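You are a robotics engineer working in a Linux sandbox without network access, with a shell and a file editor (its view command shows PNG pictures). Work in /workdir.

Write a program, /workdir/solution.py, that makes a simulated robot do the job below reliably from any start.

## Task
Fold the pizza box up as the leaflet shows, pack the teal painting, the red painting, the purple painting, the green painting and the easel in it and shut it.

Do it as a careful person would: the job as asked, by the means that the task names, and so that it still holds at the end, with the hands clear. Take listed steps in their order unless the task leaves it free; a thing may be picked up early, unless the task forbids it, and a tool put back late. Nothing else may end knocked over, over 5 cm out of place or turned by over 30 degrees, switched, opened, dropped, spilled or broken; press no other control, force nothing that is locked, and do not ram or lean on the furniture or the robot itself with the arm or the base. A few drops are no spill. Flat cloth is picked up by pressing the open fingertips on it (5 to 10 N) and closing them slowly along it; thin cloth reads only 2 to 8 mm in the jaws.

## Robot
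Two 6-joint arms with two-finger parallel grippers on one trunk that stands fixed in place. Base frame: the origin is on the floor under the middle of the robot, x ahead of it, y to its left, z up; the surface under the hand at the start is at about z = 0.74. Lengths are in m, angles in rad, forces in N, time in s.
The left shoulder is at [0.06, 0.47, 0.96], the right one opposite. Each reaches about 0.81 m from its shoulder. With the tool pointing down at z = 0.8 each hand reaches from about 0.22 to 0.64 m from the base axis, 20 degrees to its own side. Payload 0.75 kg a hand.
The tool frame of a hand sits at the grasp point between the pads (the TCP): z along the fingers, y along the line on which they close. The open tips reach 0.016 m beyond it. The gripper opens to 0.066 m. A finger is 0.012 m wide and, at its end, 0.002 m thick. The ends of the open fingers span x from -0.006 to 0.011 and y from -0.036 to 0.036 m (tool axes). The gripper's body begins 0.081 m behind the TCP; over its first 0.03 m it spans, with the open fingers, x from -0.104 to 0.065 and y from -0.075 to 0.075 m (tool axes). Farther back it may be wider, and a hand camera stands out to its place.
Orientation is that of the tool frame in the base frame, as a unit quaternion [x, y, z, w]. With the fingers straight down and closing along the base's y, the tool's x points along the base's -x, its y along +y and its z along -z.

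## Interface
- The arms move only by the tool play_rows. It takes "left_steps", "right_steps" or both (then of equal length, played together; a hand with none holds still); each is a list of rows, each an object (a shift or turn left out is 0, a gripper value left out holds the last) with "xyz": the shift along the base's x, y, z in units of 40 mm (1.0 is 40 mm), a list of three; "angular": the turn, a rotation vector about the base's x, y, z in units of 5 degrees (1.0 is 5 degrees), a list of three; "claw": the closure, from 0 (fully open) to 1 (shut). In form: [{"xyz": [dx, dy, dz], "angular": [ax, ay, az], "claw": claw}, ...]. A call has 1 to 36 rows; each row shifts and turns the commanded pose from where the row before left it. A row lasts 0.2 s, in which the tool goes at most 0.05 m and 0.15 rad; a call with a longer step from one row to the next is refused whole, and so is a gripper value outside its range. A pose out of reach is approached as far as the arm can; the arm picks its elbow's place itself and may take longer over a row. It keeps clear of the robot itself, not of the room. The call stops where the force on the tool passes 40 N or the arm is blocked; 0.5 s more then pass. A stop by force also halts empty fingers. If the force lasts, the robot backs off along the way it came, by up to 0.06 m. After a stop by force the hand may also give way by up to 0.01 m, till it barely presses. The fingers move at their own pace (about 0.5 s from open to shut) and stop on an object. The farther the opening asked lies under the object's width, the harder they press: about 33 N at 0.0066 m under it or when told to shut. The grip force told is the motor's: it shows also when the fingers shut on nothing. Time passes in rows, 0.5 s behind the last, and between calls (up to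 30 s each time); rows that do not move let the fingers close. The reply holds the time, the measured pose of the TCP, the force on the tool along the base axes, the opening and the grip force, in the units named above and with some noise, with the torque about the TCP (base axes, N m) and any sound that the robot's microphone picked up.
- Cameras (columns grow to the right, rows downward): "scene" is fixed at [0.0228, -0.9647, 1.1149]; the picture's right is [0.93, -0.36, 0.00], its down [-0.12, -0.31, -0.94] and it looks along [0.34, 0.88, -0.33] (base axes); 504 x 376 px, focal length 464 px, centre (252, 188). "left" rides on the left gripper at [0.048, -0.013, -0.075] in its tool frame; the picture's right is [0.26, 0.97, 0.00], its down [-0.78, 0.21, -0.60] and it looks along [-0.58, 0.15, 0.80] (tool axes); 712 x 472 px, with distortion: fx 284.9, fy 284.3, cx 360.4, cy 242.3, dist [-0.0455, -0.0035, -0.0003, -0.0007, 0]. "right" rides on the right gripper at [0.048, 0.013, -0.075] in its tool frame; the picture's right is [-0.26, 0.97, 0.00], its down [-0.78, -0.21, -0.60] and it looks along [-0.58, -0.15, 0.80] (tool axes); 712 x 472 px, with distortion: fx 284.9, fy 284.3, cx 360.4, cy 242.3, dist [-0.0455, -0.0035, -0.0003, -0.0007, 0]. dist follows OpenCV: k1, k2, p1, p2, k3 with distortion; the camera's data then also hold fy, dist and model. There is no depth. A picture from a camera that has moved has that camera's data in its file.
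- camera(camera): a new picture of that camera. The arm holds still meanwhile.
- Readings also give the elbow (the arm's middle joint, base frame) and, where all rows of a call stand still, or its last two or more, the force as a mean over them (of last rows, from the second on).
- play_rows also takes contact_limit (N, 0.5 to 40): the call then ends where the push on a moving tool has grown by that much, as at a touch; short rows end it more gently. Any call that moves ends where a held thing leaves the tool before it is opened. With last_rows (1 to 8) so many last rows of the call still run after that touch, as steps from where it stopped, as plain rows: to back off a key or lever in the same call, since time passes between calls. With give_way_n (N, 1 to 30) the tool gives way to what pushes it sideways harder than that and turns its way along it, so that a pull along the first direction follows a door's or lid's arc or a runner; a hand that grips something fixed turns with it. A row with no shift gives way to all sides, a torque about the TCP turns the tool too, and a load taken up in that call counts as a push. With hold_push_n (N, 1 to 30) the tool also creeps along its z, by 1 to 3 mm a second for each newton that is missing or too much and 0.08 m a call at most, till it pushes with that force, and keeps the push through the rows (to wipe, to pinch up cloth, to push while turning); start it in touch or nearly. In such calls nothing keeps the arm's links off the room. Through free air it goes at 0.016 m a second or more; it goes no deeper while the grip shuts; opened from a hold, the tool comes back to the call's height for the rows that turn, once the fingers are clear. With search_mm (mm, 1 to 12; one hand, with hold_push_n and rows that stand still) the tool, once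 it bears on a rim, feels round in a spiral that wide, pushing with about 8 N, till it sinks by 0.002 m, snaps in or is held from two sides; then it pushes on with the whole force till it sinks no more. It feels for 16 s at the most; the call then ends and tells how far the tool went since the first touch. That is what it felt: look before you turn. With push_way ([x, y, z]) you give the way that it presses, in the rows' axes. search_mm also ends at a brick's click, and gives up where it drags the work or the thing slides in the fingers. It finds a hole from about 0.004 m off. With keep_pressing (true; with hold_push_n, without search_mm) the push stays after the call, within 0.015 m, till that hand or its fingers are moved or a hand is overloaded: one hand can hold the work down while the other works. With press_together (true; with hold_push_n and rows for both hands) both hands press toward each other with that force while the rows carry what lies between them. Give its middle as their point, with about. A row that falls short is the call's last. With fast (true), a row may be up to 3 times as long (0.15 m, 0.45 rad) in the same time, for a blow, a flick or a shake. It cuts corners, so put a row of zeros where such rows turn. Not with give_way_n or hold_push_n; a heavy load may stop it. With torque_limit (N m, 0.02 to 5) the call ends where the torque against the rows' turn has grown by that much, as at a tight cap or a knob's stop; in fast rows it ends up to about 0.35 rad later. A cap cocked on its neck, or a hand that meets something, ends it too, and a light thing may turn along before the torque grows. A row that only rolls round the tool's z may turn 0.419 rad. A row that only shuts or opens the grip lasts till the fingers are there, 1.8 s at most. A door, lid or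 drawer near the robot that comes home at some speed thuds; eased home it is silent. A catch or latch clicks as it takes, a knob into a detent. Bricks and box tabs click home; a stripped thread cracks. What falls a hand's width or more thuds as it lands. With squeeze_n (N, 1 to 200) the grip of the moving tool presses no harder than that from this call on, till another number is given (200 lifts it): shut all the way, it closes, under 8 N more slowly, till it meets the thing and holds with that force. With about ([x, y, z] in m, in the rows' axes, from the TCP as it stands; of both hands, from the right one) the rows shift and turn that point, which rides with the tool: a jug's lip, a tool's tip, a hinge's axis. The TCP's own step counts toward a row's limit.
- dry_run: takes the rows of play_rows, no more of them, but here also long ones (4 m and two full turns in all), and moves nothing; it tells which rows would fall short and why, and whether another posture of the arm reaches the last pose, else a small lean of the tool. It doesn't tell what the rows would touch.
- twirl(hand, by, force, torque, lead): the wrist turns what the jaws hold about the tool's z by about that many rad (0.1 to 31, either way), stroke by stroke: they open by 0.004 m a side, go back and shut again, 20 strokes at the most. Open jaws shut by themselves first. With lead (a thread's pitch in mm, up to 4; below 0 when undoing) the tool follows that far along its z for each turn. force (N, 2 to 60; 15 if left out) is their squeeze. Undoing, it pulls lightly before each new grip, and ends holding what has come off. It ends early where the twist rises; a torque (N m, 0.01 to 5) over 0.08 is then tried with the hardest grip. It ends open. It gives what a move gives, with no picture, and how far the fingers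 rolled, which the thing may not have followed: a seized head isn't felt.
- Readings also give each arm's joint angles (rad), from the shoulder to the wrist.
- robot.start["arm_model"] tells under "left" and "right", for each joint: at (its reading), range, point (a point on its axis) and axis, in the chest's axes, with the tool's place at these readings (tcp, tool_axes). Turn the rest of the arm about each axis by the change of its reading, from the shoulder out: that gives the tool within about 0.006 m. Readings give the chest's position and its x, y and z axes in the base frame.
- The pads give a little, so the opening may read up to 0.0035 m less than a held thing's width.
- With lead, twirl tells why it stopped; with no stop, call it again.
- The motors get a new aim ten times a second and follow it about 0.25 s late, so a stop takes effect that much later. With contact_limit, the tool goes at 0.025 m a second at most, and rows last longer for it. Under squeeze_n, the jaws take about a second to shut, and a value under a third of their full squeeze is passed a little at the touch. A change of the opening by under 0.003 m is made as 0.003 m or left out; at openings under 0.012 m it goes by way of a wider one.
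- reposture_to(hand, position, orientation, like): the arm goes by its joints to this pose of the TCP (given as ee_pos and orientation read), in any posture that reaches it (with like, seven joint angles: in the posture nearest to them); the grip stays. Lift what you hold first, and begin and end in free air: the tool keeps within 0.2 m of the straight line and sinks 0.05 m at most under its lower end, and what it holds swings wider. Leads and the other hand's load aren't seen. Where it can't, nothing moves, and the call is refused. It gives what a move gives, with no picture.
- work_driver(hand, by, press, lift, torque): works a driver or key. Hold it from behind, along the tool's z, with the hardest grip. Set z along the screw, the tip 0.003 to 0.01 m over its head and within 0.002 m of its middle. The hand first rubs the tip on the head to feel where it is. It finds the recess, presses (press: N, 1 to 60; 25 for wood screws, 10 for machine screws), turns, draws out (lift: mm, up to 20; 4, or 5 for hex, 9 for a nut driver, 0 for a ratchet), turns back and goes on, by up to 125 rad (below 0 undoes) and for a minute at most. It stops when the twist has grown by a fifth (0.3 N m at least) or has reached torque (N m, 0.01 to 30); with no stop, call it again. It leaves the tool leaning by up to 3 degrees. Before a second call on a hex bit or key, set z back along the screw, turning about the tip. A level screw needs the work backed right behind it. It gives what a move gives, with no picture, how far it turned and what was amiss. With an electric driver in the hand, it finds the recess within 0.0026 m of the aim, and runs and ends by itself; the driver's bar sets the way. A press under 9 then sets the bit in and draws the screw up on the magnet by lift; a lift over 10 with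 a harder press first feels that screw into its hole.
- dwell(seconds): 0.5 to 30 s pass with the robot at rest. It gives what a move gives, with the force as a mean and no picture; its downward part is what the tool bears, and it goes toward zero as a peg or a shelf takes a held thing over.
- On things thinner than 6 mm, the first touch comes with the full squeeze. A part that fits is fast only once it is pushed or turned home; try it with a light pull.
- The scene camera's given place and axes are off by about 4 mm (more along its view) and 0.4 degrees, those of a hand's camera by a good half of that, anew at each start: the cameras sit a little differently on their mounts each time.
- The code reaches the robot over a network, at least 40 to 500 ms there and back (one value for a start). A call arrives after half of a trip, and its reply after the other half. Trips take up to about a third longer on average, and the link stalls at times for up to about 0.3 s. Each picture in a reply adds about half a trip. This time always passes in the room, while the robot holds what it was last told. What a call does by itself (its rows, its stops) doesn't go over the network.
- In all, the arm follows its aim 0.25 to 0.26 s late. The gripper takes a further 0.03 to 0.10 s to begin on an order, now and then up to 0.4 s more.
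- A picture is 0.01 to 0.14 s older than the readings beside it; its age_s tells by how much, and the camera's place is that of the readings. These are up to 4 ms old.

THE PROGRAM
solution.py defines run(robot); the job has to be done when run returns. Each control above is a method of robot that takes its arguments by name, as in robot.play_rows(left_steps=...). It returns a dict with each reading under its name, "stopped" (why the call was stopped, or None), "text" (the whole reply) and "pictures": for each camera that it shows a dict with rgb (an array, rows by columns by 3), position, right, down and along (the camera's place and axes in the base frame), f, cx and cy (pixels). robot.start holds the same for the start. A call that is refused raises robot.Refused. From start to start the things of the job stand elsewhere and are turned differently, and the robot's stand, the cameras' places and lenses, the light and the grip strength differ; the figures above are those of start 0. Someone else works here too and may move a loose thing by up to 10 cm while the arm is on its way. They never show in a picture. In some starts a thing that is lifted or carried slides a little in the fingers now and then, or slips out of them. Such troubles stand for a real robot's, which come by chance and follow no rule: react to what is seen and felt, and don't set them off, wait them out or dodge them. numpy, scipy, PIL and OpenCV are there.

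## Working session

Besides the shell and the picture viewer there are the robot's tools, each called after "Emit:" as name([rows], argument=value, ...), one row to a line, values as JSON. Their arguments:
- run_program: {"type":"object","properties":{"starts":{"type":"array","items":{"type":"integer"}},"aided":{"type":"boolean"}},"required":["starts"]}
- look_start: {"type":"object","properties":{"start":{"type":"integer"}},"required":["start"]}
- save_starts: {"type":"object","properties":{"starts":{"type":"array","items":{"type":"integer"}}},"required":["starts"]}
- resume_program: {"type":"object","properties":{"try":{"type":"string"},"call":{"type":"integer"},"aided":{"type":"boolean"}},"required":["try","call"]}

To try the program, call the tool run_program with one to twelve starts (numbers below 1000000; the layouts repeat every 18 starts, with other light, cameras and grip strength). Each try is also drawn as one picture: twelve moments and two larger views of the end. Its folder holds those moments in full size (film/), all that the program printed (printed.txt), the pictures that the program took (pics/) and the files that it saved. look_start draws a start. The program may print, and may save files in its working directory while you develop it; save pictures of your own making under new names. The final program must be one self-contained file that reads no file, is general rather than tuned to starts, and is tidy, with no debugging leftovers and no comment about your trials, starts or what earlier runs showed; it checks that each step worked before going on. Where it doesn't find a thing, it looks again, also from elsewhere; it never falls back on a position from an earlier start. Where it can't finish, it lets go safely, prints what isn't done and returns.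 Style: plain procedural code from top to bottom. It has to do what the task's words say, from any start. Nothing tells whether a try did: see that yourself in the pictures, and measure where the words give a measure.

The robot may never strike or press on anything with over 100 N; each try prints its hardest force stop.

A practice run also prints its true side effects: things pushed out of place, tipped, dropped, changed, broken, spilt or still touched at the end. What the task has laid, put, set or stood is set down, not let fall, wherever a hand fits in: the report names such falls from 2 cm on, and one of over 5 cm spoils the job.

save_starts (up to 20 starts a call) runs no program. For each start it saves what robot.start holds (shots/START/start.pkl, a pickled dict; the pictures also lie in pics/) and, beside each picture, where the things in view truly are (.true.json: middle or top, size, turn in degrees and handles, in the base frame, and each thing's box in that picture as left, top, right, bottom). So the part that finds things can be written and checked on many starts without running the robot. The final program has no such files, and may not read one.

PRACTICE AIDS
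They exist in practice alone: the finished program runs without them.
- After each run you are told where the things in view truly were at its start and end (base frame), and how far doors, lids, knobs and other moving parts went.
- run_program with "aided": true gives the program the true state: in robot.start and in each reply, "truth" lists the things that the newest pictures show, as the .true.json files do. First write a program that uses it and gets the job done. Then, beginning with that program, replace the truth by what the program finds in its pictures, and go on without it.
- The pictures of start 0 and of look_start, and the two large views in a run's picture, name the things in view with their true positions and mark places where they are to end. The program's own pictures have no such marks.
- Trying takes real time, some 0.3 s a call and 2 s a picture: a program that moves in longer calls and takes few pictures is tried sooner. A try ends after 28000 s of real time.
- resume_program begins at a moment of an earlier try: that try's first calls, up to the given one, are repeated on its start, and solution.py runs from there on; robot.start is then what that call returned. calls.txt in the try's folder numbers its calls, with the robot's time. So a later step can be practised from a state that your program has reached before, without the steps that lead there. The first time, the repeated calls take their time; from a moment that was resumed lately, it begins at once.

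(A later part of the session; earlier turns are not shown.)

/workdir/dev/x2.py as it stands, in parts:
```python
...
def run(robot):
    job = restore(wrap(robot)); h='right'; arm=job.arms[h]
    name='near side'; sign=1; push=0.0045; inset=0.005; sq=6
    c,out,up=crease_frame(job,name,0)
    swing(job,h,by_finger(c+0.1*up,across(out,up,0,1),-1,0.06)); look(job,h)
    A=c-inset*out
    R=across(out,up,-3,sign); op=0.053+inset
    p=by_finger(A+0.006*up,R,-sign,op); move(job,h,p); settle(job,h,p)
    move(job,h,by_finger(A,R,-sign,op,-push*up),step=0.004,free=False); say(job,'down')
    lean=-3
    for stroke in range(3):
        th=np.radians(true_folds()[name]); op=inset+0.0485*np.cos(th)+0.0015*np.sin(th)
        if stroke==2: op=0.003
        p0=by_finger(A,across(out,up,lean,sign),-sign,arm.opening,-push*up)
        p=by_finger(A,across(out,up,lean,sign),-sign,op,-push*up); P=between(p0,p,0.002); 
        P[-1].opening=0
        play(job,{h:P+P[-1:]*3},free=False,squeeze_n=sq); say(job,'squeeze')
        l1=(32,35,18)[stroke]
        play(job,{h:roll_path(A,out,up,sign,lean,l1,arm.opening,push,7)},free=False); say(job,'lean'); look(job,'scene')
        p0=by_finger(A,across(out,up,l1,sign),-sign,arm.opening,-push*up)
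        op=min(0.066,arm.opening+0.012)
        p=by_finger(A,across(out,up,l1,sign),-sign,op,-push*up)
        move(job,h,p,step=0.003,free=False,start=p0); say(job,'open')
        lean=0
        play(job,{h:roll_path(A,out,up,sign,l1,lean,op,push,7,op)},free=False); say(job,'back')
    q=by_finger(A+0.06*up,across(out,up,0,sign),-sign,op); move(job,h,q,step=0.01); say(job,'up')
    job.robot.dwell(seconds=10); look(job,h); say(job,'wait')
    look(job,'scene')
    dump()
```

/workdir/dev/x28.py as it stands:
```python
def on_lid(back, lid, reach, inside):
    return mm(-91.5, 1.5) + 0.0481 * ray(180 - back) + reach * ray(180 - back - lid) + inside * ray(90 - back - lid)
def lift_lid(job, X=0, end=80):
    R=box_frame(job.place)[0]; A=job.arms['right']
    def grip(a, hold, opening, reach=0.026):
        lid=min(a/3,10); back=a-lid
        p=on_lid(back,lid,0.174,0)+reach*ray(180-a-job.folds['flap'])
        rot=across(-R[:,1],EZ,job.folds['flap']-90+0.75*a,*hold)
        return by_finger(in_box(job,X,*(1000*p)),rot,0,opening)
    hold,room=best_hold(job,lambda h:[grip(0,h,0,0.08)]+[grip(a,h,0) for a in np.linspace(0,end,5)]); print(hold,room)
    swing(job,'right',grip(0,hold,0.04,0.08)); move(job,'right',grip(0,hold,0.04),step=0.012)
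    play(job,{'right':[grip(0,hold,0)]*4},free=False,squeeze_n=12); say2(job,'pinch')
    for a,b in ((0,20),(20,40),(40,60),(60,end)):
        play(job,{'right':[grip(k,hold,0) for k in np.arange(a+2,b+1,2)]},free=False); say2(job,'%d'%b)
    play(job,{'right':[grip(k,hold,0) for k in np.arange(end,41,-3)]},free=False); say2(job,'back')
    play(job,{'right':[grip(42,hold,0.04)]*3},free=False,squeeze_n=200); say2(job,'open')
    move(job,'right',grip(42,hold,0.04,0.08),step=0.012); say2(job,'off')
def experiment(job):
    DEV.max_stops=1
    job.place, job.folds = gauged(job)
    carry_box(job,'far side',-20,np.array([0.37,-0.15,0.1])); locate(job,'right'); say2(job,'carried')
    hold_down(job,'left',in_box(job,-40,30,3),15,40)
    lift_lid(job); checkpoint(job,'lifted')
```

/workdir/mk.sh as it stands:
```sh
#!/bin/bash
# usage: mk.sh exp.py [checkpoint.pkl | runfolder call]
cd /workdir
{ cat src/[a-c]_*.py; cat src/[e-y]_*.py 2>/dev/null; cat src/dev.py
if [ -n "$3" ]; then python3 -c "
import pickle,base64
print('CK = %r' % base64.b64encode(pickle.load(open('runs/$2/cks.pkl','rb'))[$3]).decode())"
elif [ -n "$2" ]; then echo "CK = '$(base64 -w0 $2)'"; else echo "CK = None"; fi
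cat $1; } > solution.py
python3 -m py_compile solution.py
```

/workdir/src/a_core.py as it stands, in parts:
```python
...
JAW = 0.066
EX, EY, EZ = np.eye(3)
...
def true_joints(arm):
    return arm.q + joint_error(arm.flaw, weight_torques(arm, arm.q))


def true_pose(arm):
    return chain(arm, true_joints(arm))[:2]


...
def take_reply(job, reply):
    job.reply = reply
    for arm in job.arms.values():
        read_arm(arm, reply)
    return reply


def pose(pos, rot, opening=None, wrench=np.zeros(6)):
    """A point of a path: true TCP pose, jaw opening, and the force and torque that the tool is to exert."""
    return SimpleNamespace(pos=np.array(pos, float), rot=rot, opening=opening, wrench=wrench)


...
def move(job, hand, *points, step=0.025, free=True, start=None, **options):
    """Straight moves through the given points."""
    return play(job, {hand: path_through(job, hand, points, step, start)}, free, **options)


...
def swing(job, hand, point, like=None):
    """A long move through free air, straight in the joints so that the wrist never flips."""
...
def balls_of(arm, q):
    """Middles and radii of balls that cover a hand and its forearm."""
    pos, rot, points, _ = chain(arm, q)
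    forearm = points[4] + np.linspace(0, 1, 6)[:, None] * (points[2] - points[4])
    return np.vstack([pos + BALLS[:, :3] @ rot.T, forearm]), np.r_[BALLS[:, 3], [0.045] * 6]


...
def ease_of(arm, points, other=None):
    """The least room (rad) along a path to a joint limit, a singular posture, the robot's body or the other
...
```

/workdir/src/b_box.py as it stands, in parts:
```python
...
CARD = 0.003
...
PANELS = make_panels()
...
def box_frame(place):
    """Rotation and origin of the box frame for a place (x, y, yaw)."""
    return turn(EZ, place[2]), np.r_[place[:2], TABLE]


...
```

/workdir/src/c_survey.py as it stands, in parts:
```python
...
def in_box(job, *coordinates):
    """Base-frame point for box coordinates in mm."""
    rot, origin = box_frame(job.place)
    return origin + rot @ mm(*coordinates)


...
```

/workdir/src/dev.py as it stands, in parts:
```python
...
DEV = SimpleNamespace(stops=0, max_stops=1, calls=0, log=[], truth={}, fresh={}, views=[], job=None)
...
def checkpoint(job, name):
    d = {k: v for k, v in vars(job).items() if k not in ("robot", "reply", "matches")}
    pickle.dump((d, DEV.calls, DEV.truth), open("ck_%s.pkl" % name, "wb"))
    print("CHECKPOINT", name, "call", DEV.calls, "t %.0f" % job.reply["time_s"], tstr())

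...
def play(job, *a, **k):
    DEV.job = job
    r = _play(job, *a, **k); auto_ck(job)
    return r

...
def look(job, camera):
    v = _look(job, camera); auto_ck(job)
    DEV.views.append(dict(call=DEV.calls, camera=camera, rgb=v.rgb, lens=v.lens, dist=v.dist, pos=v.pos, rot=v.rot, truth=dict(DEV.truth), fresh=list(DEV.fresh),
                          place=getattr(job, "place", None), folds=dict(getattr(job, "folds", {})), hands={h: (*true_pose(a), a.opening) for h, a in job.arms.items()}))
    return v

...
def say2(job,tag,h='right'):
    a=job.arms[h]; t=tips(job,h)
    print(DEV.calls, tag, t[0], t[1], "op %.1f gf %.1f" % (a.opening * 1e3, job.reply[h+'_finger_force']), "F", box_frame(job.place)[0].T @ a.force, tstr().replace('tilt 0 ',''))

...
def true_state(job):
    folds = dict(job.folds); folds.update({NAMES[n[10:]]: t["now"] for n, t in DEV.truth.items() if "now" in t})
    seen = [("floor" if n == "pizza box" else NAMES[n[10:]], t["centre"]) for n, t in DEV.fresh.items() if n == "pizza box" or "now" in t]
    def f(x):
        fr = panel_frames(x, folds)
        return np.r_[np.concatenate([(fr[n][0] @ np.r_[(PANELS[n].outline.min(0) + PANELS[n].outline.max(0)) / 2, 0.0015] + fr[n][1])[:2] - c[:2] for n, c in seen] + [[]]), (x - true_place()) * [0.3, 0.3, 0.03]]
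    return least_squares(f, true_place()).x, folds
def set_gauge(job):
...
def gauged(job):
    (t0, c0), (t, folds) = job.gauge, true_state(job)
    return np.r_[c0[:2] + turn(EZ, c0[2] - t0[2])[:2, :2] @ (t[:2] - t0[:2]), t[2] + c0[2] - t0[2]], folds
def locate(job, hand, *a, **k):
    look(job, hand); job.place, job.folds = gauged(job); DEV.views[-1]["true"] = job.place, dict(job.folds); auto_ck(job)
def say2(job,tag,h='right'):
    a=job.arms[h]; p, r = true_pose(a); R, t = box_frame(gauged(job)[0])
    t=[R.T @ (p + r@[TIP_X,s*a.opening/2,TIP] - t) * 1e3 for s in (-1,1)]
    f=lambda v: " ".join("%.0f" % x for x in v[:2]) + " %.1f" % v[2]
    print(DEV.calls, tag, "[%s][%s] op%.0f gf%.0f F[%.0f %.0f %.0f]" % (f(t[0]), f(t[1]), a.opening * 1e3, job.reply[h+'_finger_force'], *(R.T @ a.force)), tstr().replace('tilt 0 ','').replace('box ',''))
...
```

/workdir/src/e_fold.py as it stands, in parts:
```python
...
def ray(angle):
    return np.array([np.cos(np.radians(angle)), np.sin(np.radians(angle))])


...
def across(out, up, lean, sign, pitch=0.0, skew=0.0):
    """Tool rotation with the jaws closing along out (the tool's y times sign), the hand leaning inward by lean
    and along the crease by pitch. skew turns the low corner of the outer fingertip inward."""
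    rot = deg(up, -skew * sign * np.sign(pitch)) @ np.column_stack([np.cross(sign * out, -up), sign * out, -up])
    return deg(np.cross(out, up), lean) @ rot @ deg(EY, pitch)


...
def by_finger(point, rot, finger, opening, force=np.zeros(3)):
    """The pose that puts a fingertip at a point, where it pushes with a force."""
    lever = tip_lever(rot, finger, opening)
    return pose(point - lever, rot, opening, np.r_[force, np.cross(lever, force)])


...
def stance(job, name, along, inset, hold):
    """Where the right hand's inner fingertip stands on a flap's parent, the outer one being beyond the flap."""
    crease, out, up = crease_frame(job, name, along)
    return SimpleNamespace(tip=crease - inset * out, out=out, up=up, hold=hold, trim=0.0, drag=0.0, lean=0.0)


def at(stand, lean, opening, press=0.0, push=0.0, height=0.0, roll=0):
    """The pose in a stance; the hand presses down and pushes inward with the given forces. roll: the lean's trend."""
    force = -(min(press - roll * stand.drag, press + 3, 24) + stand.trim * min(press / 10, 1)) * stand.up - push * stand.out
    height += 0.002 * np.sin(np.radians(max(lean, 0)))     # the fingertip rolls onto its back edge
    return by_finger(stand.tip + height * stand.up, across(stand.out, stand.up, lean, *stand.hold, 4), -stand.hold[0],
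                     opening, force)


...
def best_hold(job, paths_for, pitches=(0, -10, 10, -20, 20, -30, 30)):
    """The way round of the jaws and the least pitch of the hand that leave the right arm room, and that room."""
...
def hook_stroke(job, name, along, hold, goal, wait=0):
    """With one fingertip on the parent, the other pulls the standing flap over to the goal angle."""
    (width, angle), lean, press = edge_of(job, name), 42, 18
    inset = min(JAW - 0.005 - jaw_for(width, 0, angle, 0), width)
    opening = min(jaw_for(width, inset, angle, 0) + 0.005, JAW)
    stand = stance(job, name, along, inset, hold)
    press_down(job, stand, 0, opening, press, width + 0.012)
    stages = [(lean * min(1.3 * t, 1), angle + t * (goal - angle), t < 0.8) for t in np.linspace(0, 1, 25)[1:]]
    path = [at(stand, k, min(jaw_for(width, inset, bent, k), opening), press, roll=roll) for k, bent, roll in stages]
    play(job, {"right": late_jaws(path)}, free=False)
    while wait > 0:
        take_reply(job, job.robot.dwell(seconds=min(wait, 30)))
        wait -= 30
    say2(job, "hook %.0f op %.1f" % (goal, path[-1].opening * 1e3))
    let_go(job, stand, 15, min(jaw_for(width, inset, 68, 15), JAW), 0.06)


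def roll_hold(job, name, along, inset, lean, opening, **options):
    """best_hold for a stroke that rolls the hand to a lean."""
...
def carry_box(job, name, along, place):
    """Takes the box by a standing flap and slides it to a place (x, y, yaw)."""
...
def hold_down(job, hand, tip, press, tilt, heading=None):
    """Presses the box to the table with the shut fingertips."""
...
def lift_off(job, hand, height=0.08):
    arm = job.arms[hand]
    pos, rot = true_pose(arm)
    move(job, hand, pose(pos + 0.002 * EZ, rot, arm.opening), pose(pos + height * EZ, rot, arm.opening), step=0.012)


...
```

```bash
cd /workdir; python3 - <<'EOF'
s=open('dev/x28.py').read()
s=s.replace("reach=0.026","reach=0.017").replace("0.75*a","0.85*a").replace("[grip(0,hold,0)]*4},free=False,squeeze_n=12","[grip(0,hold,0)]*8},free=False,squeeze_n=25")
s=s.replace("    carry_box(job,'far side',-20,np.array([0.37,-0.15,0.1])); locate(job,'right'); say2(job,'carried')\n","    look(job,'scene')\n").replace("in_box(job,-40,30,3),15,40","in_box(job,-30,5,3),15,30")
open('dev/x28.py','w').write(s)
EOF
./mk.sh dev/x28.py 063_start16 615
```

```text
(no output)
```

Emit:
resume_program(try="063_start16", call=615, aided=true)

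```text
start 16: the program ran to its end; ended at 1792 s after 14 calls; force stops 0; side effects: art box is still touched; picture: runs/064_start16/film.png
truly, at the start (base frame, m): pizza box middle [0.383, -0.211, 0.741], turned -171.0 degrees; teal painting middle [0.462, 0.14, 0.757], turned -74.0 degrees; pizza box inside top [0.384, -0.213, 0.743], turned -171.0 degrees; red painting middle [0.487, 0.054, 0.757], turned -73.0 degrees; purple painting middle [0.553, 0.167, 0.757], turned -75.0 degrees; green painting middle [0.579, 0.081, 0.757], turned -72.0 degrees; easel middle [0.657, 0.151, 0.758], turned -74.0 degrees; pizza box front wall middle [0.366, -0.097, 0.741], turned to -0.0 degrees (shut 90.0, open 0.0); pizza box wall top middle [0.362, -0.07, 0.741], turned to -0.0 degrees (shut 90.0, open 0.0); pizza box left side middle [0.503, -0.193, 0.741], turned to 0.0 degrees (shut 90.0, open 0.0); pizza box right side middle [0.264, -0.23, 0.741], turned to 0.0 degrees (shut 90.0, open 0.0); pizza box inner wall middle [0.358, -0.043, 0.741], turned to 0.0 degrees (shut 90.0, open 0.0); pizza box back wall middle [0.401, -0.326, 0.741], turned to -0.0 degrees (shut 90.0, open 0.0); pizza box left front ear middle [0.485, -0.077, 0.741], turned to -0.0 degrees (shut 90.0, open 0.0); pizza box right front ear middle [0.246, -0.114, 0.741], turned to -0.0 degrees (shut 90.0, open 0.0); pizza box left back ear middle [0.52, -0.307, 0.741], turned to 0.0 degrees (shut 90.0, open 0.0)
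truly, at the end (base frame, m): pizza box middle [0.371, -0.148, 0.741], turned -173.0 degrees; teal painting middle [0.462, 0.14, 0.757], turned -74.0 degrees; pizza box inside top [0.372, -0.15, 0.743], turned -173.0 degrees; red painting middle [0.487, 0.054, 0.757], turned -73.0 degrees; purple painting middle [0.553, 0.167, 0.757], turned -75.0 degrees; green painting middle [0.579, 0.081, 0.757], turned -72.0 degrees; easel middle [0.657, 0.151, 0.758], turned -74.0 degrees; pizza box right side middle [0.275, -0.159, 0.766], turned to 89.1 degrees (shut 90.0, open 0.0); pizza box front wall middle [0.361, -0.057, 0.766], turned to 89.4 degrees (shut 90.0, open 0.0); pizza box wall top middle [0.361, -0.06, 0.79], turned to 89.2 degrees (shut 90.0, open 0.0); pizza box back wall middle [0.385, -0.262, 0.749], turned to 18.0 degrees (shut 90.0, open 0.0); pizza box left side middle [0.468, -0.137, 0.766], turned to 89.1 degrees (shut 90.0, open 0.0); pizza box left back ear middle [0.452, -0.231, 0.766], turned to 83.0 degrees (shut 90.0, open 0.0); pizza box lid flap middle [0.406, -0.448, 0.825], turned to 76.9 degrees (shut 90.0, open 0.0); pizza box lid middle [0.397, -0.367, 0.781], turned to -1.6 degrees (shut 90.0, open 0.0); pizza box left lid wing middle [0.491, -0.354, 0.799], turned to 81.4 degrees (shut 90.0, open 0.0)
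truly, parts that move: pizza box front wall turns from 90 (shut) to 0 (open) degrees: -0 at the start, -0 to 89.4 on the way, 89.4 at the end; pizza box wall top turns from 90 (shut) to 0 (open) degrees: -0 at the start, -0 to 89.2 on the way, 89.2 at the end; pizza box left side turns from 90 (shut) to 0 (open) degrees: 0 at the start, 0 to 89.2 on the way, 89.1 at the end; pizza box right side turns from 90 (shut) to 0 (open) degrees: 0 at the start, 0 to 89.1 on the way, 89.1 at the end; pizza box inner wall turns from 90 (shut) to 0 (open) degrees: 0 at the start, 0 to 89.9 on the way, 89.9 at the end; pizza box back wall turns from 90 (shut) to 0 (open) degrees: -0 at the start, -0 to 66.7 on the way, 18 at the end; pizza box left front ear turns from 90 (shut) to 0 (open) degrees: -0 at the start, -0 to -0 on the way, -0 at the end; pizza box right front ear turns from 90 (shut) to 0 (open) degrees: -0 at the start, -0 to -0 on the way, -0 at the end
619 hold tilt 30 [-29 0 7.0][-29 0 7.0] op0 gf26 F[-2 6 18] 372 -148 y7 t0 | be82,83 w81,77,81
(-1, 0) 0.23371877389118212
622 pinch [3 -318 18.9][3 -316 19.1] op2 gf28 F[-3 0 5] 372 -148 y7 t0 | be82,83 w81,77,81
623 20 [3 -301 88.7][3 -299 88.5] op2 gf28 F[1 0 -8] 372 -148 y7 t0 | be82,83 w81,77,78 L11,9
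624 40 [4 -261 151.5][4 -259 150.8] op2 gf28 F[-5 -3 -2] 371 -148 y7 t0 | be82,83 w81,77,75 L27,13
625 60 [3 -200 199.7][3 -198 198.5] op2 gf28 F[-7 -6 -2] 371 -148 y7 t0 | be82,86 w81,77,73 L46,14
626 80 [3 -125 225.1][3 -124 223.6] op2 gf28 F[-6 -7 1] 371 -148 y7 t0 | be82,88 w81,77,70 L67,13
627 back [3 -249 165.6][3 -247 164.7] op2 gf28 F[9 4 -1] 371 -148 y7 t0 | be82,85 w81,77,77 L39,4
628 open [2 -270 168.0][2 -235 149.8] op40 gf0 F[9 3 -1] 371 -148 y7 t0 | be82,84 w81,77,77 L18,-2
629 off [4 -237 218.9][4 -201 200.8] op40 gf0 F[2 0 -6] 371 -148 y7 t0 | be83,84 w81,77,77 L18,-2
CHECKPOINT lifted call 629 t 1792 371 -148 y7 t0 | be83,84 w81,77,77 L18,-2
```

```bash
cd /workdir; sed -i 's/    inset = min(JAW - 0.005 - jaw_for(width, 0, angle, 0), width)$/    inset = min(JAW - 0.005 - jaw_for(width, 0, angle, 0), width + 0.002)/' src/e_fold.py
python3 - <<'EOF'
s=open('dev/x28.py').read()
s=s[:s.index('def experiment')]+'''
def behind(job, a, hold, X=0, force=2.0, s=0.02, gap=0.0, lid=None):
    R=box_frame(job.place)[0]
    lid=max(min(a/3,13),a-88) if lid is None else lid
    lean=np.interp(a,[64,110,160],[50,20,5])
    tip=on_lid(a-lid,lid,0.1755,-CARD/2-gap)-s*ray(min(180-a,66+lean))-(0.002+gap)*EX[:2]
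    return by_finger(in_box(job,X,*(1000*tip)),across(-R[:,1],EZ,-lean,*hold),0,0.0,force*(R@np.r_[0,ray(90-a)]))
def push_lid(job):
    a0=job.folds['back']+job.folds['lid']
    def start(h): 
        p=behind(job,a0,h,force=0,lid=job.folds['lid']); R=box_frame(job.place)[0]
        return [pose(p.pos-0.03*R[:,1]+0.1*EZ,p.rot,0.0),pose(p.pos-0.02*R[:,1],p.rot,0.0),p]
    hold,room=best_hold(job,lambda h:start(h)+[behind(job,a,h) for a in np.linspace(a0,180,9)]); print(hold,room)
    st=start(hold); swing(job,'right',st[0]); move(job,'right',*st[1:],step=0.012); say2(job,'start')
    for a,b in ((a0,40),(40,70),(70,100),(100,125)):
        play(job,{'right':[behind(job,k,hold) for k in np.arange(a+2,b+1,2)]},free=False); say2(job,'%d'%b)
    return hold
def experiment(job):
    DEV.max_stops=2
    job.place, job.folds = gauged(job)
    hold,room=roll_hold(job,'flap',0,0.04,42,0.01)
    swing(job,'right',at(stance(job,'flap',0,0.012,hold),0,JAW,height=0.09))
    hook_stroke(job,'flap',0,hold,166,4); look(job,'scene'); locate(job,'right'); say2(job,'hooked')
    hold_down(job,'left',in_box(job,-30,5,3),15,30)
    lift_lid(job); job.place, job.folds = gauged(job)
    push_lid(job)
'''
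open('dev/x29.py','w').write(s)
EOF
./mk.sh dev/x29.py 063_start16 615
```

```text
(no output)
```

Emit:
resume_program(try="063_start16", call=615, aided=true)

```text
start 16: the program ran to its end; ended at 1843 s after 29 calls; force stops 0; side effects: art box is still touched; art box lid is still touched; picture: runs/065_start16/film.png
truly, at the start (base frame, m): pizza box middle [0.383, -0.211, 0.741], turned -171.0 degrees; teal painting middle [0.462, 0.14, 0.757], turned -74.0 degrees; pizza box inside top [0.384, -0.213, 0.743], turned -171.0 degrees; red painting middle [0.487, 0.054, 0.757], turned -73.0 degrees; purple painting middle [0.553, 0.167, 0.757], turned -75.0 degrees; green painting middle [0.579, 0.081, 0.757], turned -72.0 degrees; easel middle [0.657, 0.151, 0.758], turned -74.0 degrees; pizza box front wall middle [0.366, -0.097, 0.741], turned to -0.0 degrees (shut 90.0, open 0.0); pizza box wall top middle [0.362, -0.07, 0.741], turned to -0.0 degrees (shut 90.0, open 0.0); pizza box left side middle [0.503, -0.193, 0.741], turned to 0.0 degrees (shut 90.0, open 0.0); pizza box right side middle [0.264, -0.23, 0.741], turned to 0.0 degrees (shut 90.0, open 0.0); pizza box inner wall middle [0.358, -0.043, 0.741], turned to 0.0 degrees (shut 90.0, open 0.0); pizza box back wall middle [0.401, -0.326, 0.741], turned to -0.0 degrees (shut 90.0, open 0.0); pizza box left front ear middle [0.485, -0.077, 0.741], turned to -0.0 degrees (shut 90.0, open 0.0); pizza box right front ear middle [0.246, -0.114, 0.741], turned to -0.0 degrees (shut 90.0, open 0.0); pizza box left back ear middle [0.52, -0.307, 0.741], turned to 0.0 degrees (shut 90.0, open 0.0)
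truly, at the end (base frame, m): pizza box middle [0.373, -0.147, 0.741], turned -173.0 degrees; teal painting middle [0.462, 0.14, 0.757], turned -74.0 degrees; pizza box inside top [0.373, -0.149, 0.743], turned -173.0 degrees; red painting middle [0.487, 0.054, 0.757], turned -73.0 degrees; purple painting middle [0.553, 0.167, 0.757], turned -75.0 degrees; green painting middle [0.579, 0.081, 0.757], turned -72.0 degrees; easel middle [0.657, 0.151, 0.758], turned -74.0 degrees; pizza box lid flap middle [0.374, -0.158, 0.942], turned to 93.9 degrees (shut 90.0, open 0.0); pizza box right side middle [0.276, -0.158, 0.766], turned to 89.1 degrees (shut 90.0, open 0.0); pizza box lid middle [0.38, -0.207, 0.87], turned to 20.7 degrees (shut 90.0, open 0.0); pizza box front wall middle [0.362, -0.056, 0.766], turned to 89.4 degrees (shut 90.0, open 0.0); pizza box wall top middle [0.362, -0.059, 0.79], turned to 89.2 degrees (shut 90.0, open 0.0); pizza box back wall middle [0.383, -0.238, 0.766], turned to 90.5 degrees (shut 90.0, open 0.0); pizza box left lid wing middle [0.472, -0.177, 0.867], turned to 81.3 degrees (shut 90.0, open 0.0); pizza box left side middle [0.469, -0.136, 0.766], turned to 89.1 degrees (shut 90.0, open 0.0); pizza box right lid wing middle [0.282, -0.2, 0.867], turned to 76.6 degrees (shut 90.0, open 0.0)
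truly, parts that move: pizza box front wall turns from 90 (shut) to 0 (open) degrees: -0 at the start, -0 to 89.4 on the way, 89.4 at the end; pizza box wall top turns from 90 (shut) to 0 (open) degrees: -0 at the start, -0 to 89.2 on the way, 89.2 at the end; pizza box left side turns from 90 (shut) to 0 (open) degrees: 0 at the start, 0 to 89.2 on the way, 89.1 at the end; pizza box right side turns from 90 (shut) to 0 (open) degrees: 0 at the start, 0 to 89.1 on the way, 89.1 at the end; pizza box inner wall turns from 90 (shut) to 0 (open) degrees: 0 at the start, 0 to 89.9 on the way, 89.9 at the end; pizza box back wall turns from 90 (shut) to 0 (open) degrees: -0 at the start, -0.1 to 90.5 on the way, 90.5 at the end; pizza box left front ear turns from 90 (shut) to 0 (open) degrees: -0 at the start, -0 to -0 on the way, -0 at the end; pizza box right front ear turns from 90 (shut) to 0 (open) degrees: -0 at the start, -0 to -0 on the way, -0 at the end
621 hook 166 op 12.5 [0 -279 8.9][0 -272 2.4] op10 gf0 F[-5 -4 24] 372 -149 y7 t0 | be82,83 w81,77,167
625 hooked [2 -326 78.2][2 -264 61.3] op64 gf0 F[2 -0 -7] 372 -149 y7 t0 | be82,83 w81,77,99
628 hold tilt 30 [-29 1 7.1][-29 1 7.1] op0 gf25 F[3 -10 16] 372 -149 y7 t0 | be82,83 w81,77,99
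(-1, -10) 0.20595344676936
631 pinch [8 -312 19.8][8 -310 19.5] op2 gf27 F[-1 -1 -0] 372 -148 y7 t0 | be82,83 w81,77,99
632 20 [9 -294 89.2][9 -293 88.4] op2 gf26 F[3 -1 -7] 372 -148 y7 t0 | be82,83 w81,77,95 L11,9
633 40 [9 -254 150.1][9 -252 148.9] op2 gf27 F[-5 -4 0] 371 -148 y7 t0 | be82,83 w81,77,92 L27,14
634 60 [9 -195 196.1][9 -194 194.5] op2 gf27 F[-3 -5 -1] 371 -148 y7 t0 | be82,86 w81,77,89 L47,13
635 80 [9 -154 228.2][9 -151 219.5] op9 gf32 F[-7 -25 11] 375 -145 y8 t0 | be82,88 w81,77,68 L67,4
636 back [9 -243 162.7][9 -242 161.4] op2 gf33 F[7 6 -3] 372 -148 y6 t0 | be82,85 w81,77,94 L39,3
637 open [10 -262 169.8][10 -233 141.7] op40 gf0 F[7 5 -3] 372 -148 y6 t0 | be82,84 w81,77,94 L20,-1
638 off [9 -214 209.3][8 -186 181.2] op40 gf0 F[-6 -5 -1] 372 -148 y6 t0 | be83,84 w81,77,94 L20,-1
(-1, 0) 0.5
640 start [1 -298 55.5][1 -298 55.5] op0 gf25 F[7 -4 -5] 372 -148 y6 t0 | be83,84 w81,77,94 L20,-1
641 40 [2 -262 119.8][2 -262 119.8] op0 gf26 F[7 -3 -5] 372 -148 y6 t0 | be83,84 w81,77,94 L36,2
642 70 [1 -173 186.6][1 -173 186.6] op0 gf26 F[4 -1 -4] 372 -148 y6 t0 | be83,87 w81,77,94 L62,8
643 100 [-0 -70 204.4][-0 -70 204.4] op0 gf26 F[-7 -4 1] 372 -148 y6 t0 | be83,90 w81,77,94 L90,9
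644 125 [19 -42 183.1][19 -42 183.1] op0 gf26 F[-11 -23 10] 373 -147 y7 t0 | be83,90 w81,77,94 L90,21
```

```bash
cd /workdir; python3 -c "
from PIL import Image
im=Image.open('runs/065_start16/film.png'); w,h=im.size; im.crop((0,600,w,h)).save('tmp/a.png')"
```

```text
(no output)
```

View /workdir/tmp/a.png

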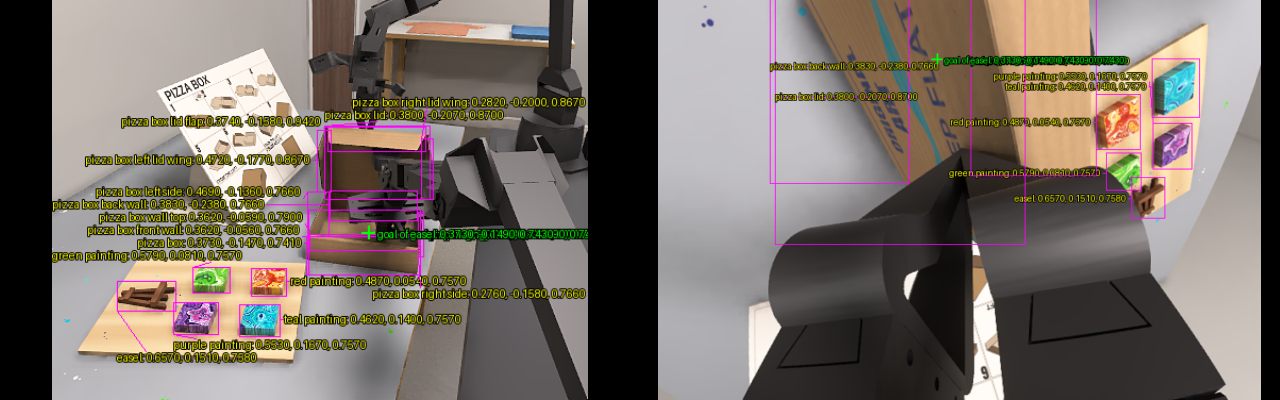

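```bash
cd /workdir; python3 - <<'EOF'
s=open('dev/x29.py').read()
s=s[:s.index('def experiment')]+'''
def experiment(job):
    DEV.max_stops=2
    job.place, job.folds = gauged(job); L=job.arms['left']; hold=(-1,0)
    take_reply(job,job.robot.dwell(seconds=3))
    play(job,{'right':[behind(job,k,hold,force=0) for k in np.arange(98,30,-3)]},free=False); say2(job,'down')
    lift_off(job,'left',0.1)
    hold_down(job,'left',in_box(job,-65,87,51),18,45)
    lb=balls_of(L,true_joints(L)); job.place, job.folds = gauged(job)
    opts=[(round(ease_of(job.arms['right'],[behind(job,a,(s,p),X) for a in np.linspace(30,162,9)],lb),2),s,p,X) for s in (1,-1) for p in (0,-15,15) for X in (0,40)]; print(sorted(opts)[::-1][:6])
    _,s,p,X=max(opts); hold=s,p
    a0=job.folds['back']+job.folds['lid']; q=behind(job,a0,hold,X,0,lid=0); R=box_frame(job.place)[0]
    pos,rot=true_pose(job.arms['right']); move(job,'right',pose(pos-0.04*R[:,1],rot,0))
    swing(job,'right',pose(q.pos-0.04*R[:,1],q.rot,0.0)); move(job,'right',q,step=0.012)
    for a,b in ((a0,70),(70,100),(100,125),(125,145),(145,160)):
        play(job,{'right':[behind(job,k,hold,X) for k in np.arange(a+2,b+1,2)]},free=False); say2(job,'%d'%b)
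    pos,rot=true_pose(L); move(job,'left',pose(pos+0.004*EZ,rot,0),pose(pos+0.01*EZ-0.06*rot[:,2],rot,0),step=0.012); say2(job,'left off')
    for a,b in ((160,166),(166,170),(170,174),(174,178),(178,180)):
        play(job,{'right':[behind(job,k,hold,X,force=3) for k in np.arange(a+1,b+1,1)]},free=False); say2(job,'%d'%b)
    for f in (8,15):
        play(job,{'right':[behind(job,180,hold,X,force=f)]*3},free=False); say2(job,'f%d'%f)
    play(job,{'right':[behind(job,k,hold,X,force=0) for k in np.arange(179,160,-1)]},free=False); say2(job,'up')
'''
open('dev/x30.py','w').write(s)
EOF
./mk.sh dev/x30.py 065_start16 643
```

```text
(no output)
```

Emit:
resume_program(try="065_start16", call=643, aided=true)

```text
start 16: the program ran to its end; ended at 1887 s after 17 calls; force stops 3, the hardest at 48 N; side effects: art box lid is still touched; picture: runs/066_start16/film.png
truly, at the start (base frame, m): pizza box middle [0.383, -0.211, 0.741], turned -171.0 degrees; teal painting middle [0.462, 0.14, 0.757], turned -74.0 degrees; pizza box inside top [0.384, -0.213, 0.743], turned -171.0 degrees; red painting middle [0.487, 0.054, 0.757], turned -73.0 degrees; purple painting middle [0.553, 0.167, 0.757], turned -75.0 degrees; green painting middle [0.579, 0.081, 0.757], turned -72.0 degrees; easel middle [0.657, 0.151, 0.758], turned -74.0 degrees; pizza box front wall middle [0.366, -0.097, 0.741], turned to -0.0 degrees (shut 90.0, open 0.0); pizza box wall top middle [0.362, -0.07, 0.741], turned to -0.0 degrees (shut 90.0, open 0.0); pizza box left side middle [0.503, -0.193, 0.741], turned to 0.0 degrees (shut 90.0, open 0.0); pizza box right side middle [0.264, -0.23, 0.741], turned to 0.0 degrees (shut 90.0, open 0.0); pizza box inner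 wall middle [0.358, -0.043, 0.741], turned to 0.0 degrees (shut 90.0, open 0.0); pizza box back wall middle [0.401, -0.326, 0.741], turned to -0.0 degrees (shut 90.0, open 0.0); pizza box left front ear middle [0.485, -0.077, 0.741], turned to -0.0 degrees (shut 90.0, open 0.0); pizza box right front ear middle [0.246, -0.114, 0.741], turned to -0.0 degrees (shut 90.0, open 0.0); pizza box left back ear middle [0.52, -0.307, 0.741], turned to 0.0 degrees (shut 90.0, open 0.0)
truly, at the end (base frame, m): pizza box middle [0.373, -0.082, 0.742], turned -165.0 degrees; teal painting middle [0.47, 0.186, 0.757], turned -82.0 degrees; pizza box inside top [0.373, -0.084, 0.743], turned -165.0 degrees; red painting middle [0.483, 0.097, 0.757], turned -81.0 degrees; purple painting middle [0.565, 0.201, 0.757], turned -84.0 degrees; green painting middle [0.577, 0.113, 0.757], turned -81.0 degrees; easel middle [0.666, 0.17, 0.758], turned -83.0 degrees; pizza box lid middle [0.382, -0.115, 0.854], turned to 41.2 degrees (shut 90.0, open 0.0); pizza box left lid wing middle [0.47, -0.074, 0.844], turned to 78.4 degrees (shut 90.0, open 0.0); pizza box lid flap middle [0.363, -0.046, 0.904], turned to 93.9 degrees (shut 90.0, open 0.0); pizza box right lid wing middle [0.284, -0.125, 0.845], turned to 74.7 degrees (shut 90.0, open 0.0); pizza box wall top middle [0.35, 0.003, 0.789], turned to 93.8 degrees (shut 90.0, open 0.0); pizza box left side middle [0.466, -0.057, 0.766], turned to 89.5 degrees (shut 90.0, open 0.0); pizza box left back ear middle [0.463, -0.149, 0.766], turned to 90.0 degrees (shut 90.0, open 0.0); pizza box back wall middle [0.397, -0.17, 0.766], turned to 90.5 degrees (shut 90.0, open 0.0); pizza box right side middle [0.28, -0.108, 0.766], turned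 to 89.5 degrees (shut 90.0, open 0.0)
truly, parts that move: pizza box front wall turns from 90 (shut) to 0 (open) degrees: -0 at the start, -0 to 89.4 on the way, 89.4 at the end; pizza box wall top turns from 90 (shut) to 0 (open) degrees: -0 at the start, -0 to 95.1 on the way, 93.8 at the end; pizza box left side turns from 90 (shut) to 0 (open) degrees: 0 at the start, 0 to 89.8 on the way, 89.5 at the end; pizza box right side turns from 90 (shut) to 0 (open) degrees: 0 at the start, 0 to 89.9 on the way, 89.5 at the end; pizza box inner wall turns from 90 (shut) to 0 (open) degrees: 0 at the start, 0 to 90 on the way, 85.2 at the end; pizza box back wall turns from 90 (shut) to 0 (open) degrees: -0 at the start, -0.1 to 90.5 on the way, 90.5 at the end; pizza box left front ear turns from 90 (shut) to 0 (open) degrees: -0 at the start, -0 to -0 on the way, -0 at the end; pizza box right front ear turns from 90 (shut) to 0 (open) degrees: -0 at the start, -0 to -0 on the way, -0 at the end
645 down [-2 -278 93.8][-2 -278 93.8] op0 gf26 F[-6 2 2] 372 -148 y6 t0 | be83,85 w81,77,94 L38,-0
649 hold tilt 45 [-63 85 55.3][-63 85 55.3] op0 gf26 F[0 1 23] 371 -147 y6 t0 | be83,85 w81,77,94 L38,-0
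[(np.float64(0.45), -1, 15, 40), (np.float64(0.4), -1, 0, 40), (np.float64(0.32), -1, -15, 40), (np.float64(0.29), -1, 15, 0), (np.float64(0.2), -1, 0, 0), (np.float64(-0.0), -1, -15, 0)]
653 70 [32 -201 188.1][32 -201 188.1] op0 gf26 F[3 -1 -4] 371 -147 y6 t0 | be83,88 w81,77,94 L38,3
654 100 [30 -126 205.6][30 -126 205.6] op0 gf26 F[-9 -3 -0] 371 -147 y6 t0 | be83,90 w81,77,94 L38,10
655 125 [33 -84 182.0][33 -84 182.0] op0 gf26 F[-7 -5 1] 370 -134 y7 t1 | s89,90 fe90,90 be83,90 F89,95,84 w81,77,94 L38,27
656 145 [37 -48 157.1][37 -48 157.1] op0 gf26 F[-18 -16 19] 373 -129 y9 t0 | s90,90 fe90,90 be83,90 F89,95,84 w80,76,94 L38,42
  STOP 657 stopped in row 6 (right hand): the force on the tool passed its limit at 40 N (the reading
657 160 [39 -56 151.6][39 -56 151.6] op0 gf26 F[8 3 2] 381 -117 y14 t0 | s90,90 fe90,90 be83,90 F89,95,84 w80,76,94 L38,41
658 left off [39 -56 151.1][39 -56 151.1] op0 gf26 F[7 2 2] 381 -117 y14 t0 | s90,90 fe90,90 be83,90 F89,95,84 w80,76,94 L38,41
  STOP 659 stopped in row 4 (right hand): the force on the tool passed its limit at 48 N (the reading
659 166 [46 -70 130.9][46 -70 130.9] op0 gf26 F[4 3 2] 374 -92 y14 t0 | s90,90 fe90,90 be90,90 F89,94,85 w79,75,94 L38,41
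  STOP 660 stopped in row 4 (right hand): the force on the tool passed its limit at 44 N (the reading
FAILED
```

```bash
cd /workdir; python3 - <<'EOF'
s=open('src/dev.py').read()
s=s.replace('''for n, t in DEV.fresh.items() if n == "pizza box" or "now" in t]
''','''for n, t in DEV.fresh.items() if n == "pizza box" or "now" in t]
    names = {n for n, _ in seen} | {"floor"}
    def whole(n): return n == "floor" or (n in names and whole(PANELS[n].parent))
    seen = [(n, c) for n, c in seen if whole(n)]
''')
open('src/dev.py','w').write(s)
s=open('dev/x29.py').read()
s=s[:s.index('def experiment')].replace("(70,100),(100,125))","(70,98))").replace("end=80","end=64").replace("(40,60),(60,end)","(40,end)").replace("say2(job,'%d'%b)\n    play(job,{'right':[grip(k","None\n    play(job,{'right':[grip(k")
s+='''
def close(job):
    L=job.arms['left']; R=box_frame(job.place)[0]
    hold_down(job,'left',in_box(job,-65,87,51),18,45)
    lb=balls_of(L,true_joints(L)); job.place, job.folds = gauged(job)
    _,s,p,X=max((round(ease_of(job.arms['right'],[behind(job,a,(s,p),X) for a in np.linspace(30,162,9)],lb),2),s,p,X) for s in (1,-1) for p in (0,15) for X in (0,40)); hold=s,p
    a0=job.folds['back']+job.folds['lid']; q=behind(job,a0,hold,X,0,lid=0)
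    pos,rot=true_pose(job.arms['right']); move(job,'right',pose(pos-0.04*R[:,1],rot,0))
    swing(job,'right',pose(q.pos-0.04*R[:,1],q.rot,0.0)); move(job,'right',q,step=0.012)
    S=lambda k: np.interp(k,[85,135],[0.02,0.07])
    for a,b in ((a0,85),(85,100),(100,115),(115,130),(130,145),(145,155)):
        if not play(job,{'right':[behind(job,k,hold,X,s=S(k)) for k in np.arange(a+1.5,b+1,1.5)]},free=False): return
        say2(job,'%d'%b)
    pos,rot=true_pose(L); move(job,'left',pose(pos+0.004*EZ,rot,0),pose(pos+0.01*EZ-0.06*rot[:,2],rot,0),step=0.012); say2(job,'left off')
    for a,b in ((155,164),(164,170),(170,175),(175,180)):
        if not play(job,{'right':[behind(job,k,hold,X,force=3,s=S(k)) for k in np.arange(a+1,b+1,1)]},free=False): return
        say2(job,'%d'%b)
    for f in (8,15):
        play(job,{'right':[behind(job,180,hold,X,force=f,s=S(180))]*3},free=False); say2(job,'f%d'%f)
    play(job,{'right':[behind(job,k,hold,X,force=0,s=S(k)) for k in np.arange(179,160,-1)]},free=False); say2(job,'up')
def experiment(job):
    DEV.max_stops=2; look(job,'scene')
    job.place, job.folds = gauged(job)
    for name,along in (('far wing',-225),('near wing',-225),('flap',0)):
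        hold,room=roll_hold(job,name,along,0.04,42,0.01); print(hold,room)
        swing(job,'right',at(stance(job,name,along,0.012,hold),0,JAW,height=0.09)); job.place, job.folds = gauged(job)
        hook_stroke(job,name,along,hold,166 if name=='flap' else 163,4)
    job.place, job.folds = gauged(job); checkpoint(job,'wings')
    hold_down(job,'left',in_box(job,-30,5,3),15,30)
    lift_lid(job); job.place, job.folds = gauged(job)
    hold=push_lid(job); take_reply(job,job.robot.dwell(seconds=3))
    play(job,{'right':[behind(job,k,hold,force=0) for k in np.arange(98,30,-3)]},free=False); say2(job,'down')
    lift_off(job,'left',0.1); checkpoint(job,'raised')
    close(job)
'''
open('dev/x30.py','w').write(s)
EOF
./mk.sh dev/x30.py 063_start16 615
```

```text
(no output)
```

Emit:
resume_program(try="063_start16", call=615, aided=true)

```text
start 16: the program ran to its end; ended at 1966 s after 69 calls; force stops 1, the hardest at 42 N; side effects: art box lid is still touched; picture: runs/067_start16/film.png
truly, at the start (base frame, m): pizza box middle [0.383, -0.211, 0.741], turned -171.0 degrees; teal painting middle [0.462, 0.14, 0.757], turned -74.0 degrees; pizza box inside top [0.384, -0.213, 0.743], turned -171.0 degrees; red painting middle [0.487, 0.054, 0.757], turned -73.0 degrees; purple painting middle [0.553, 0.167, 0.757], turned -75.0 degrees; green painting middle [0.579, 0.081, 0.757], turned -72.0 degrees; easel middle [0.657, 0.151, 0.758], turned -74.0 degrees; pizza box front wall middle [0.366, -0.097, 0.741], turned to -0.0 degrees (shut 90.0, open 0.0); pizza box wall top middle [0.362, -0.07, 0.741], turned to -0.0 degrees (shut 90.0, open 0.0); pizza box left side middle [0.503, -0.193, 0.741], turned to 0.0 degrees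 (shut 90.0, open 0.0); pizza box right side middle [0.264, -0.23, 0.741], turned to 0.0 degrees (shut 90.0, open 0.0); pizza box inner wall middle [0.358, -0.043, 0.741], turned to 0.0 degrees (shut 90.0, open 0.0); pizza box back wall middle [0.401, -0.326, 0.741], turned to -0.0 degrees (shut 90.0, open 0.0); pizza box left front ear middle [0.485, -0.077, 0.741], turned to -0.0 degrees (shut 90.0, open 0.0); pizza box right front ear middle [0.246, -0.114, 0.741], turned to -0.0 degrees (shut 90.0, open 0.0); pizza box left back ear middle [0.52, -0.307, 0.741], turned to 0.0 degrees (shut 90.0, open 0.0)
truly, at the end (base frame, m): pizza box middle [0.372, -0.138, 0.741], turned -174.0 degrees; teal painting middle [0.462, 0.14, 0.757], turned -74.0 degrees; pizza box inside top [0.372, -0.14, 0.743], turned -174.0 degrees; red painting middle [0.487, 0.054, 0.757], turned -73.0 degrees; purple painting middle [0.553, 0.167, 0.757], turned -75.0 degrees; green painting middle [0.579, 0.081, 0.757], turned -72.0 degrees; easel middle [0.657, 0.151, 0.758], turned -74.0 degrees; pizza box lid middle [0.373, -0.149, 0.817], turned to 73.4 degrees (shut 90.0, open 0.0); pizza box left lid wing middle [0.462, -0.131, 0.8], turned to 95.4 degrees (shut 90.0, open 0.0); pizza box lid flap middle [0.364, -0.062, 0.825], turned to 91.0 degrees (shut 90.0, open 0.0); pizza box left side middle [0.468, -0.128, 0.766], turned to 89.3 degrees (shut 90.0, open 0.0); pizza box wall top middle [0.362, -0.05, 0.789], turned to 91.1 degrees (shut 90.0, open 0.0); pizza box back wall middle [0.382, -0.23, 0.766], turned to 88.2 degrees (shut 90.0, open 0.0); pizza box front wall middle [0.362, -0.047, 0.766], turned to 89.4 degrees (shut 90.0, open 0.0); pizza box right side middle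 [0.276, -0.149, 0.766], turned to 89.3 degrees (shut 90.0, open 0.0); mini painting board middle [0.566, 0.124, 0.744], turned -74.0 degrees
truly, parts that move: pizza box front wall turns from 90 (shut) to 0 (open) degrees: -0 at the start, -0 to 89.4 on the way, 89.4 at the end; pizza box wall top turns from 90 (shut) to 0 (open) degrees: -0 at the start, -0 to 91.1 on the way, 91.1 at the end; pizza box left side turns from 90 (shut) to 0 (open) degrees: 0 at the start, 0 to 89.3 on the way, 89.3 at the end; pizza box right side turns from 90 (shut) to 0 (open) degrees: 0 at the start, 0 to 89.3 on the way, 89.3 at the end; pizza box inner wall turns from 90 (shut) to 0 (open) degrees: 0 at the start, 0 to 90 on the way, 88 at the end; pizza box back wall turns from 90 (shut) to 0 (open) degrees: -0 at the start, -0.1 to 90.6 on the way, 88.2 at the end; pizza box left front ear turns from 90 (shut) to 0 (open) degrees: -0 at the start, -0 to -0 on the way, -0 at the end; pizza box right front ear turns from 90 (shut) to 0 (open) degrees: -0 at the start, -0 to -0 on the way, -0 at the end
1 -313 19.1][1 -311 18.8] op2 gf26 F[-2 0 2] 370 -148 y7 t0 | be82,83 w96,94,98
654 back [2 -247 158.4][2 -246 157.1] op2 gf26 F[10 5 -4] 369 -148 y6 t0 | be82,84 w96,94,92 L34,8
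655 open [1 -263 167.8][1 -234 140.2] op40 gf0 F[7 4 -3] 369 -148 y6 t0 | be83,84 w96,94,92 L10,8
656 off [2 -217 209.2][2 -188 181.5] op40 gf0 F[-6 -6 -1] 369 -148 y6 t0 | be83,84 w96,94,92 L10,-1
(-1, 0) 0.5
658 start [1 -306 18.2][1 -306 18.2] op0 gf26 F[6 -4 -5] 369 -148 y6 t0 | be83,84 w96,94,92 L10,-1
659 40 [3 -266 115.7][3 -266 115.7] op0 gf26 F[7 -5 -5] 369 -148 y6 t0 | be83,84 w96,94,92 L31,7
660 70 [1 -173 187.7][1 -173 187.7] op0 gf25 F[2 -2 -5] 369 -148 y6 t0 | be83,87 w96,94,92 L58,13
661 98 [1 -77 204.7][1 -77 204.7] op0 gf26 F[-6 -3 0] 369 -148 y6 t0 | be83,89 w96,94,92 L86,12
663 down [-0 -279 95.4][-0 -279 95.4] op0 gf26 F[-5 2 2] 369 -148 y6 t0 | be83,84 w96,94,92 L36,2
CHECKPOINT raised call 664 t 1915 369 -147 y6 t0 | be83,84 w95,94,92 L36,2
667 hold tilt 45 [-63 85 55.1][-63 85 55.1] op0 gf26 F[3 -5 23] 369 -147 y6 t2 | be83,84 w95,94,92 L36,2
671 85 [35 -124 203.3][35 -124 203.3] op0 gf26 F[3 -1 -4] 368 -147 y6 t1 | be83,88 w95,94,92 L36,7
672 100 [37 -72 192.3][37 -72 192.3] op0 gf26 F[-7 -3 1] 368 -147 y6 t1 | be90,88 w95,94,92 L36,9
673 115 [36 -44 168.0][36 -44 168.0] op0 gf26 F[-7 -6 1] 368 -146 y6 t1 | be90,88 w95,94,92 L36,23
674 130 [37 -25 138.3][37 -25 138.3] op0 gf26 F[-8 -5 3] 368 -146 y6 t1 | be90,88 w95,94,92 L36,38
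675 145 [37 -9 115.2][37 -9 115.2] op0 gf26 F[-9 -6 1] 368 -146 y6 t1 | be90,88 w95,94,92 L36,53
676 155 [36 -1 97.4][36 -1 97.4] op0 gf26 F[-8 -5 3] 368 -146 y6 t0 | be90,88 w95,94,92 L36,64
677 left off [35 -3 97.0][35 -3 97.0] op0 gf26 F[-7 -4 2] 367 -143 y6 t0 | be90,88 w95,94,92 L90,64
678 164 [35 2 82.6][35 2 82.6] op0 gf27 F[-8 -5 4] 367 -143 y6 t0 | be90,88 w95,94,92 L90,72
679 170 [35 4 75.7][35 4 75.7] op0 gf26 F[-9 -7 11] 368 -142 y6 t0 | be90,88 w95,94,92 L90,76
680 175 [35 4 75.2][35 4 75.2] op0 gf26 F[-1 -2 21] 371 -139 y6 t0 | be90,88 w95,94,92 L90,76
681 180 [35 5 74.9][35 5 74.9] op0 gf25 F[-2 -6 35] 371 -139 y6 t0 | be90,88 w95,94,92 L91,76
682 f8 [36 5 74.7][36 5 74.7] op0 gf25 F[-3 -5 36] 371 -139 y6 t0 | be90,88 w95,94,92 L91,76
  STOP 683 stopped in row 3 (right hand): the force on the tool passed its limit at 42 N (the reading
683 f15 [35 4 75.6][35 4 75.6] op0 gf26 F[-5 -3 2] 371 -139 y6 t0 | be90,88 w95,94,92 L90,76
684 up [31 -4 83.0][31 -4 83.0] op0 gf26 F[3 3 -5] 372 -138 y6 t0 | be90,88 w95,94,91 L88,73
```

```bash
cd /workdir; python3 - <<'EOF'
s=open('dev/x30.py').read()
s=s[:s.index('def experiment')]+'''
def experiment(job):
    DEV.max_stops=0; hold=(-1,15); X=40
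    job.place=gauged(job)[0]
    for a,b,s0,s1 in ((155,160,0.07,0.085),(160,165,0.085,0.095),(165,170,0.095,0.1),(170,174,0.1,0.1),(174,177,0.1,0.09),(177,180,0.09,0.075)):
        play(job,{'right':[behind(job,k,hold,X,force=4,s=np.interp(k,[a,b],[s0,s1])) for k in np.arange(a+0.5,b+0.1,0.5)]},free=False)
        say2(job,'%d'%b)
    for f in (8,15):
        play(job,{'right':[behind(job,180,hold,X,force=f,s=0.07)]*3},free=False); say2(job,'f%d'%f)
    play(job,{'right':[behind(job,k,hold,X,force=0,s=0.07) for k in np.arange(179,160,-1)]},free=False); say2(job,'up')
    lift_off(job,'right',0.1); say2(job,'off')
'''
open('dev/x31.py','w').write(s)
EOF
./mk.sh dev/x31.py 067_start16 677
```

```text
(no output)
```

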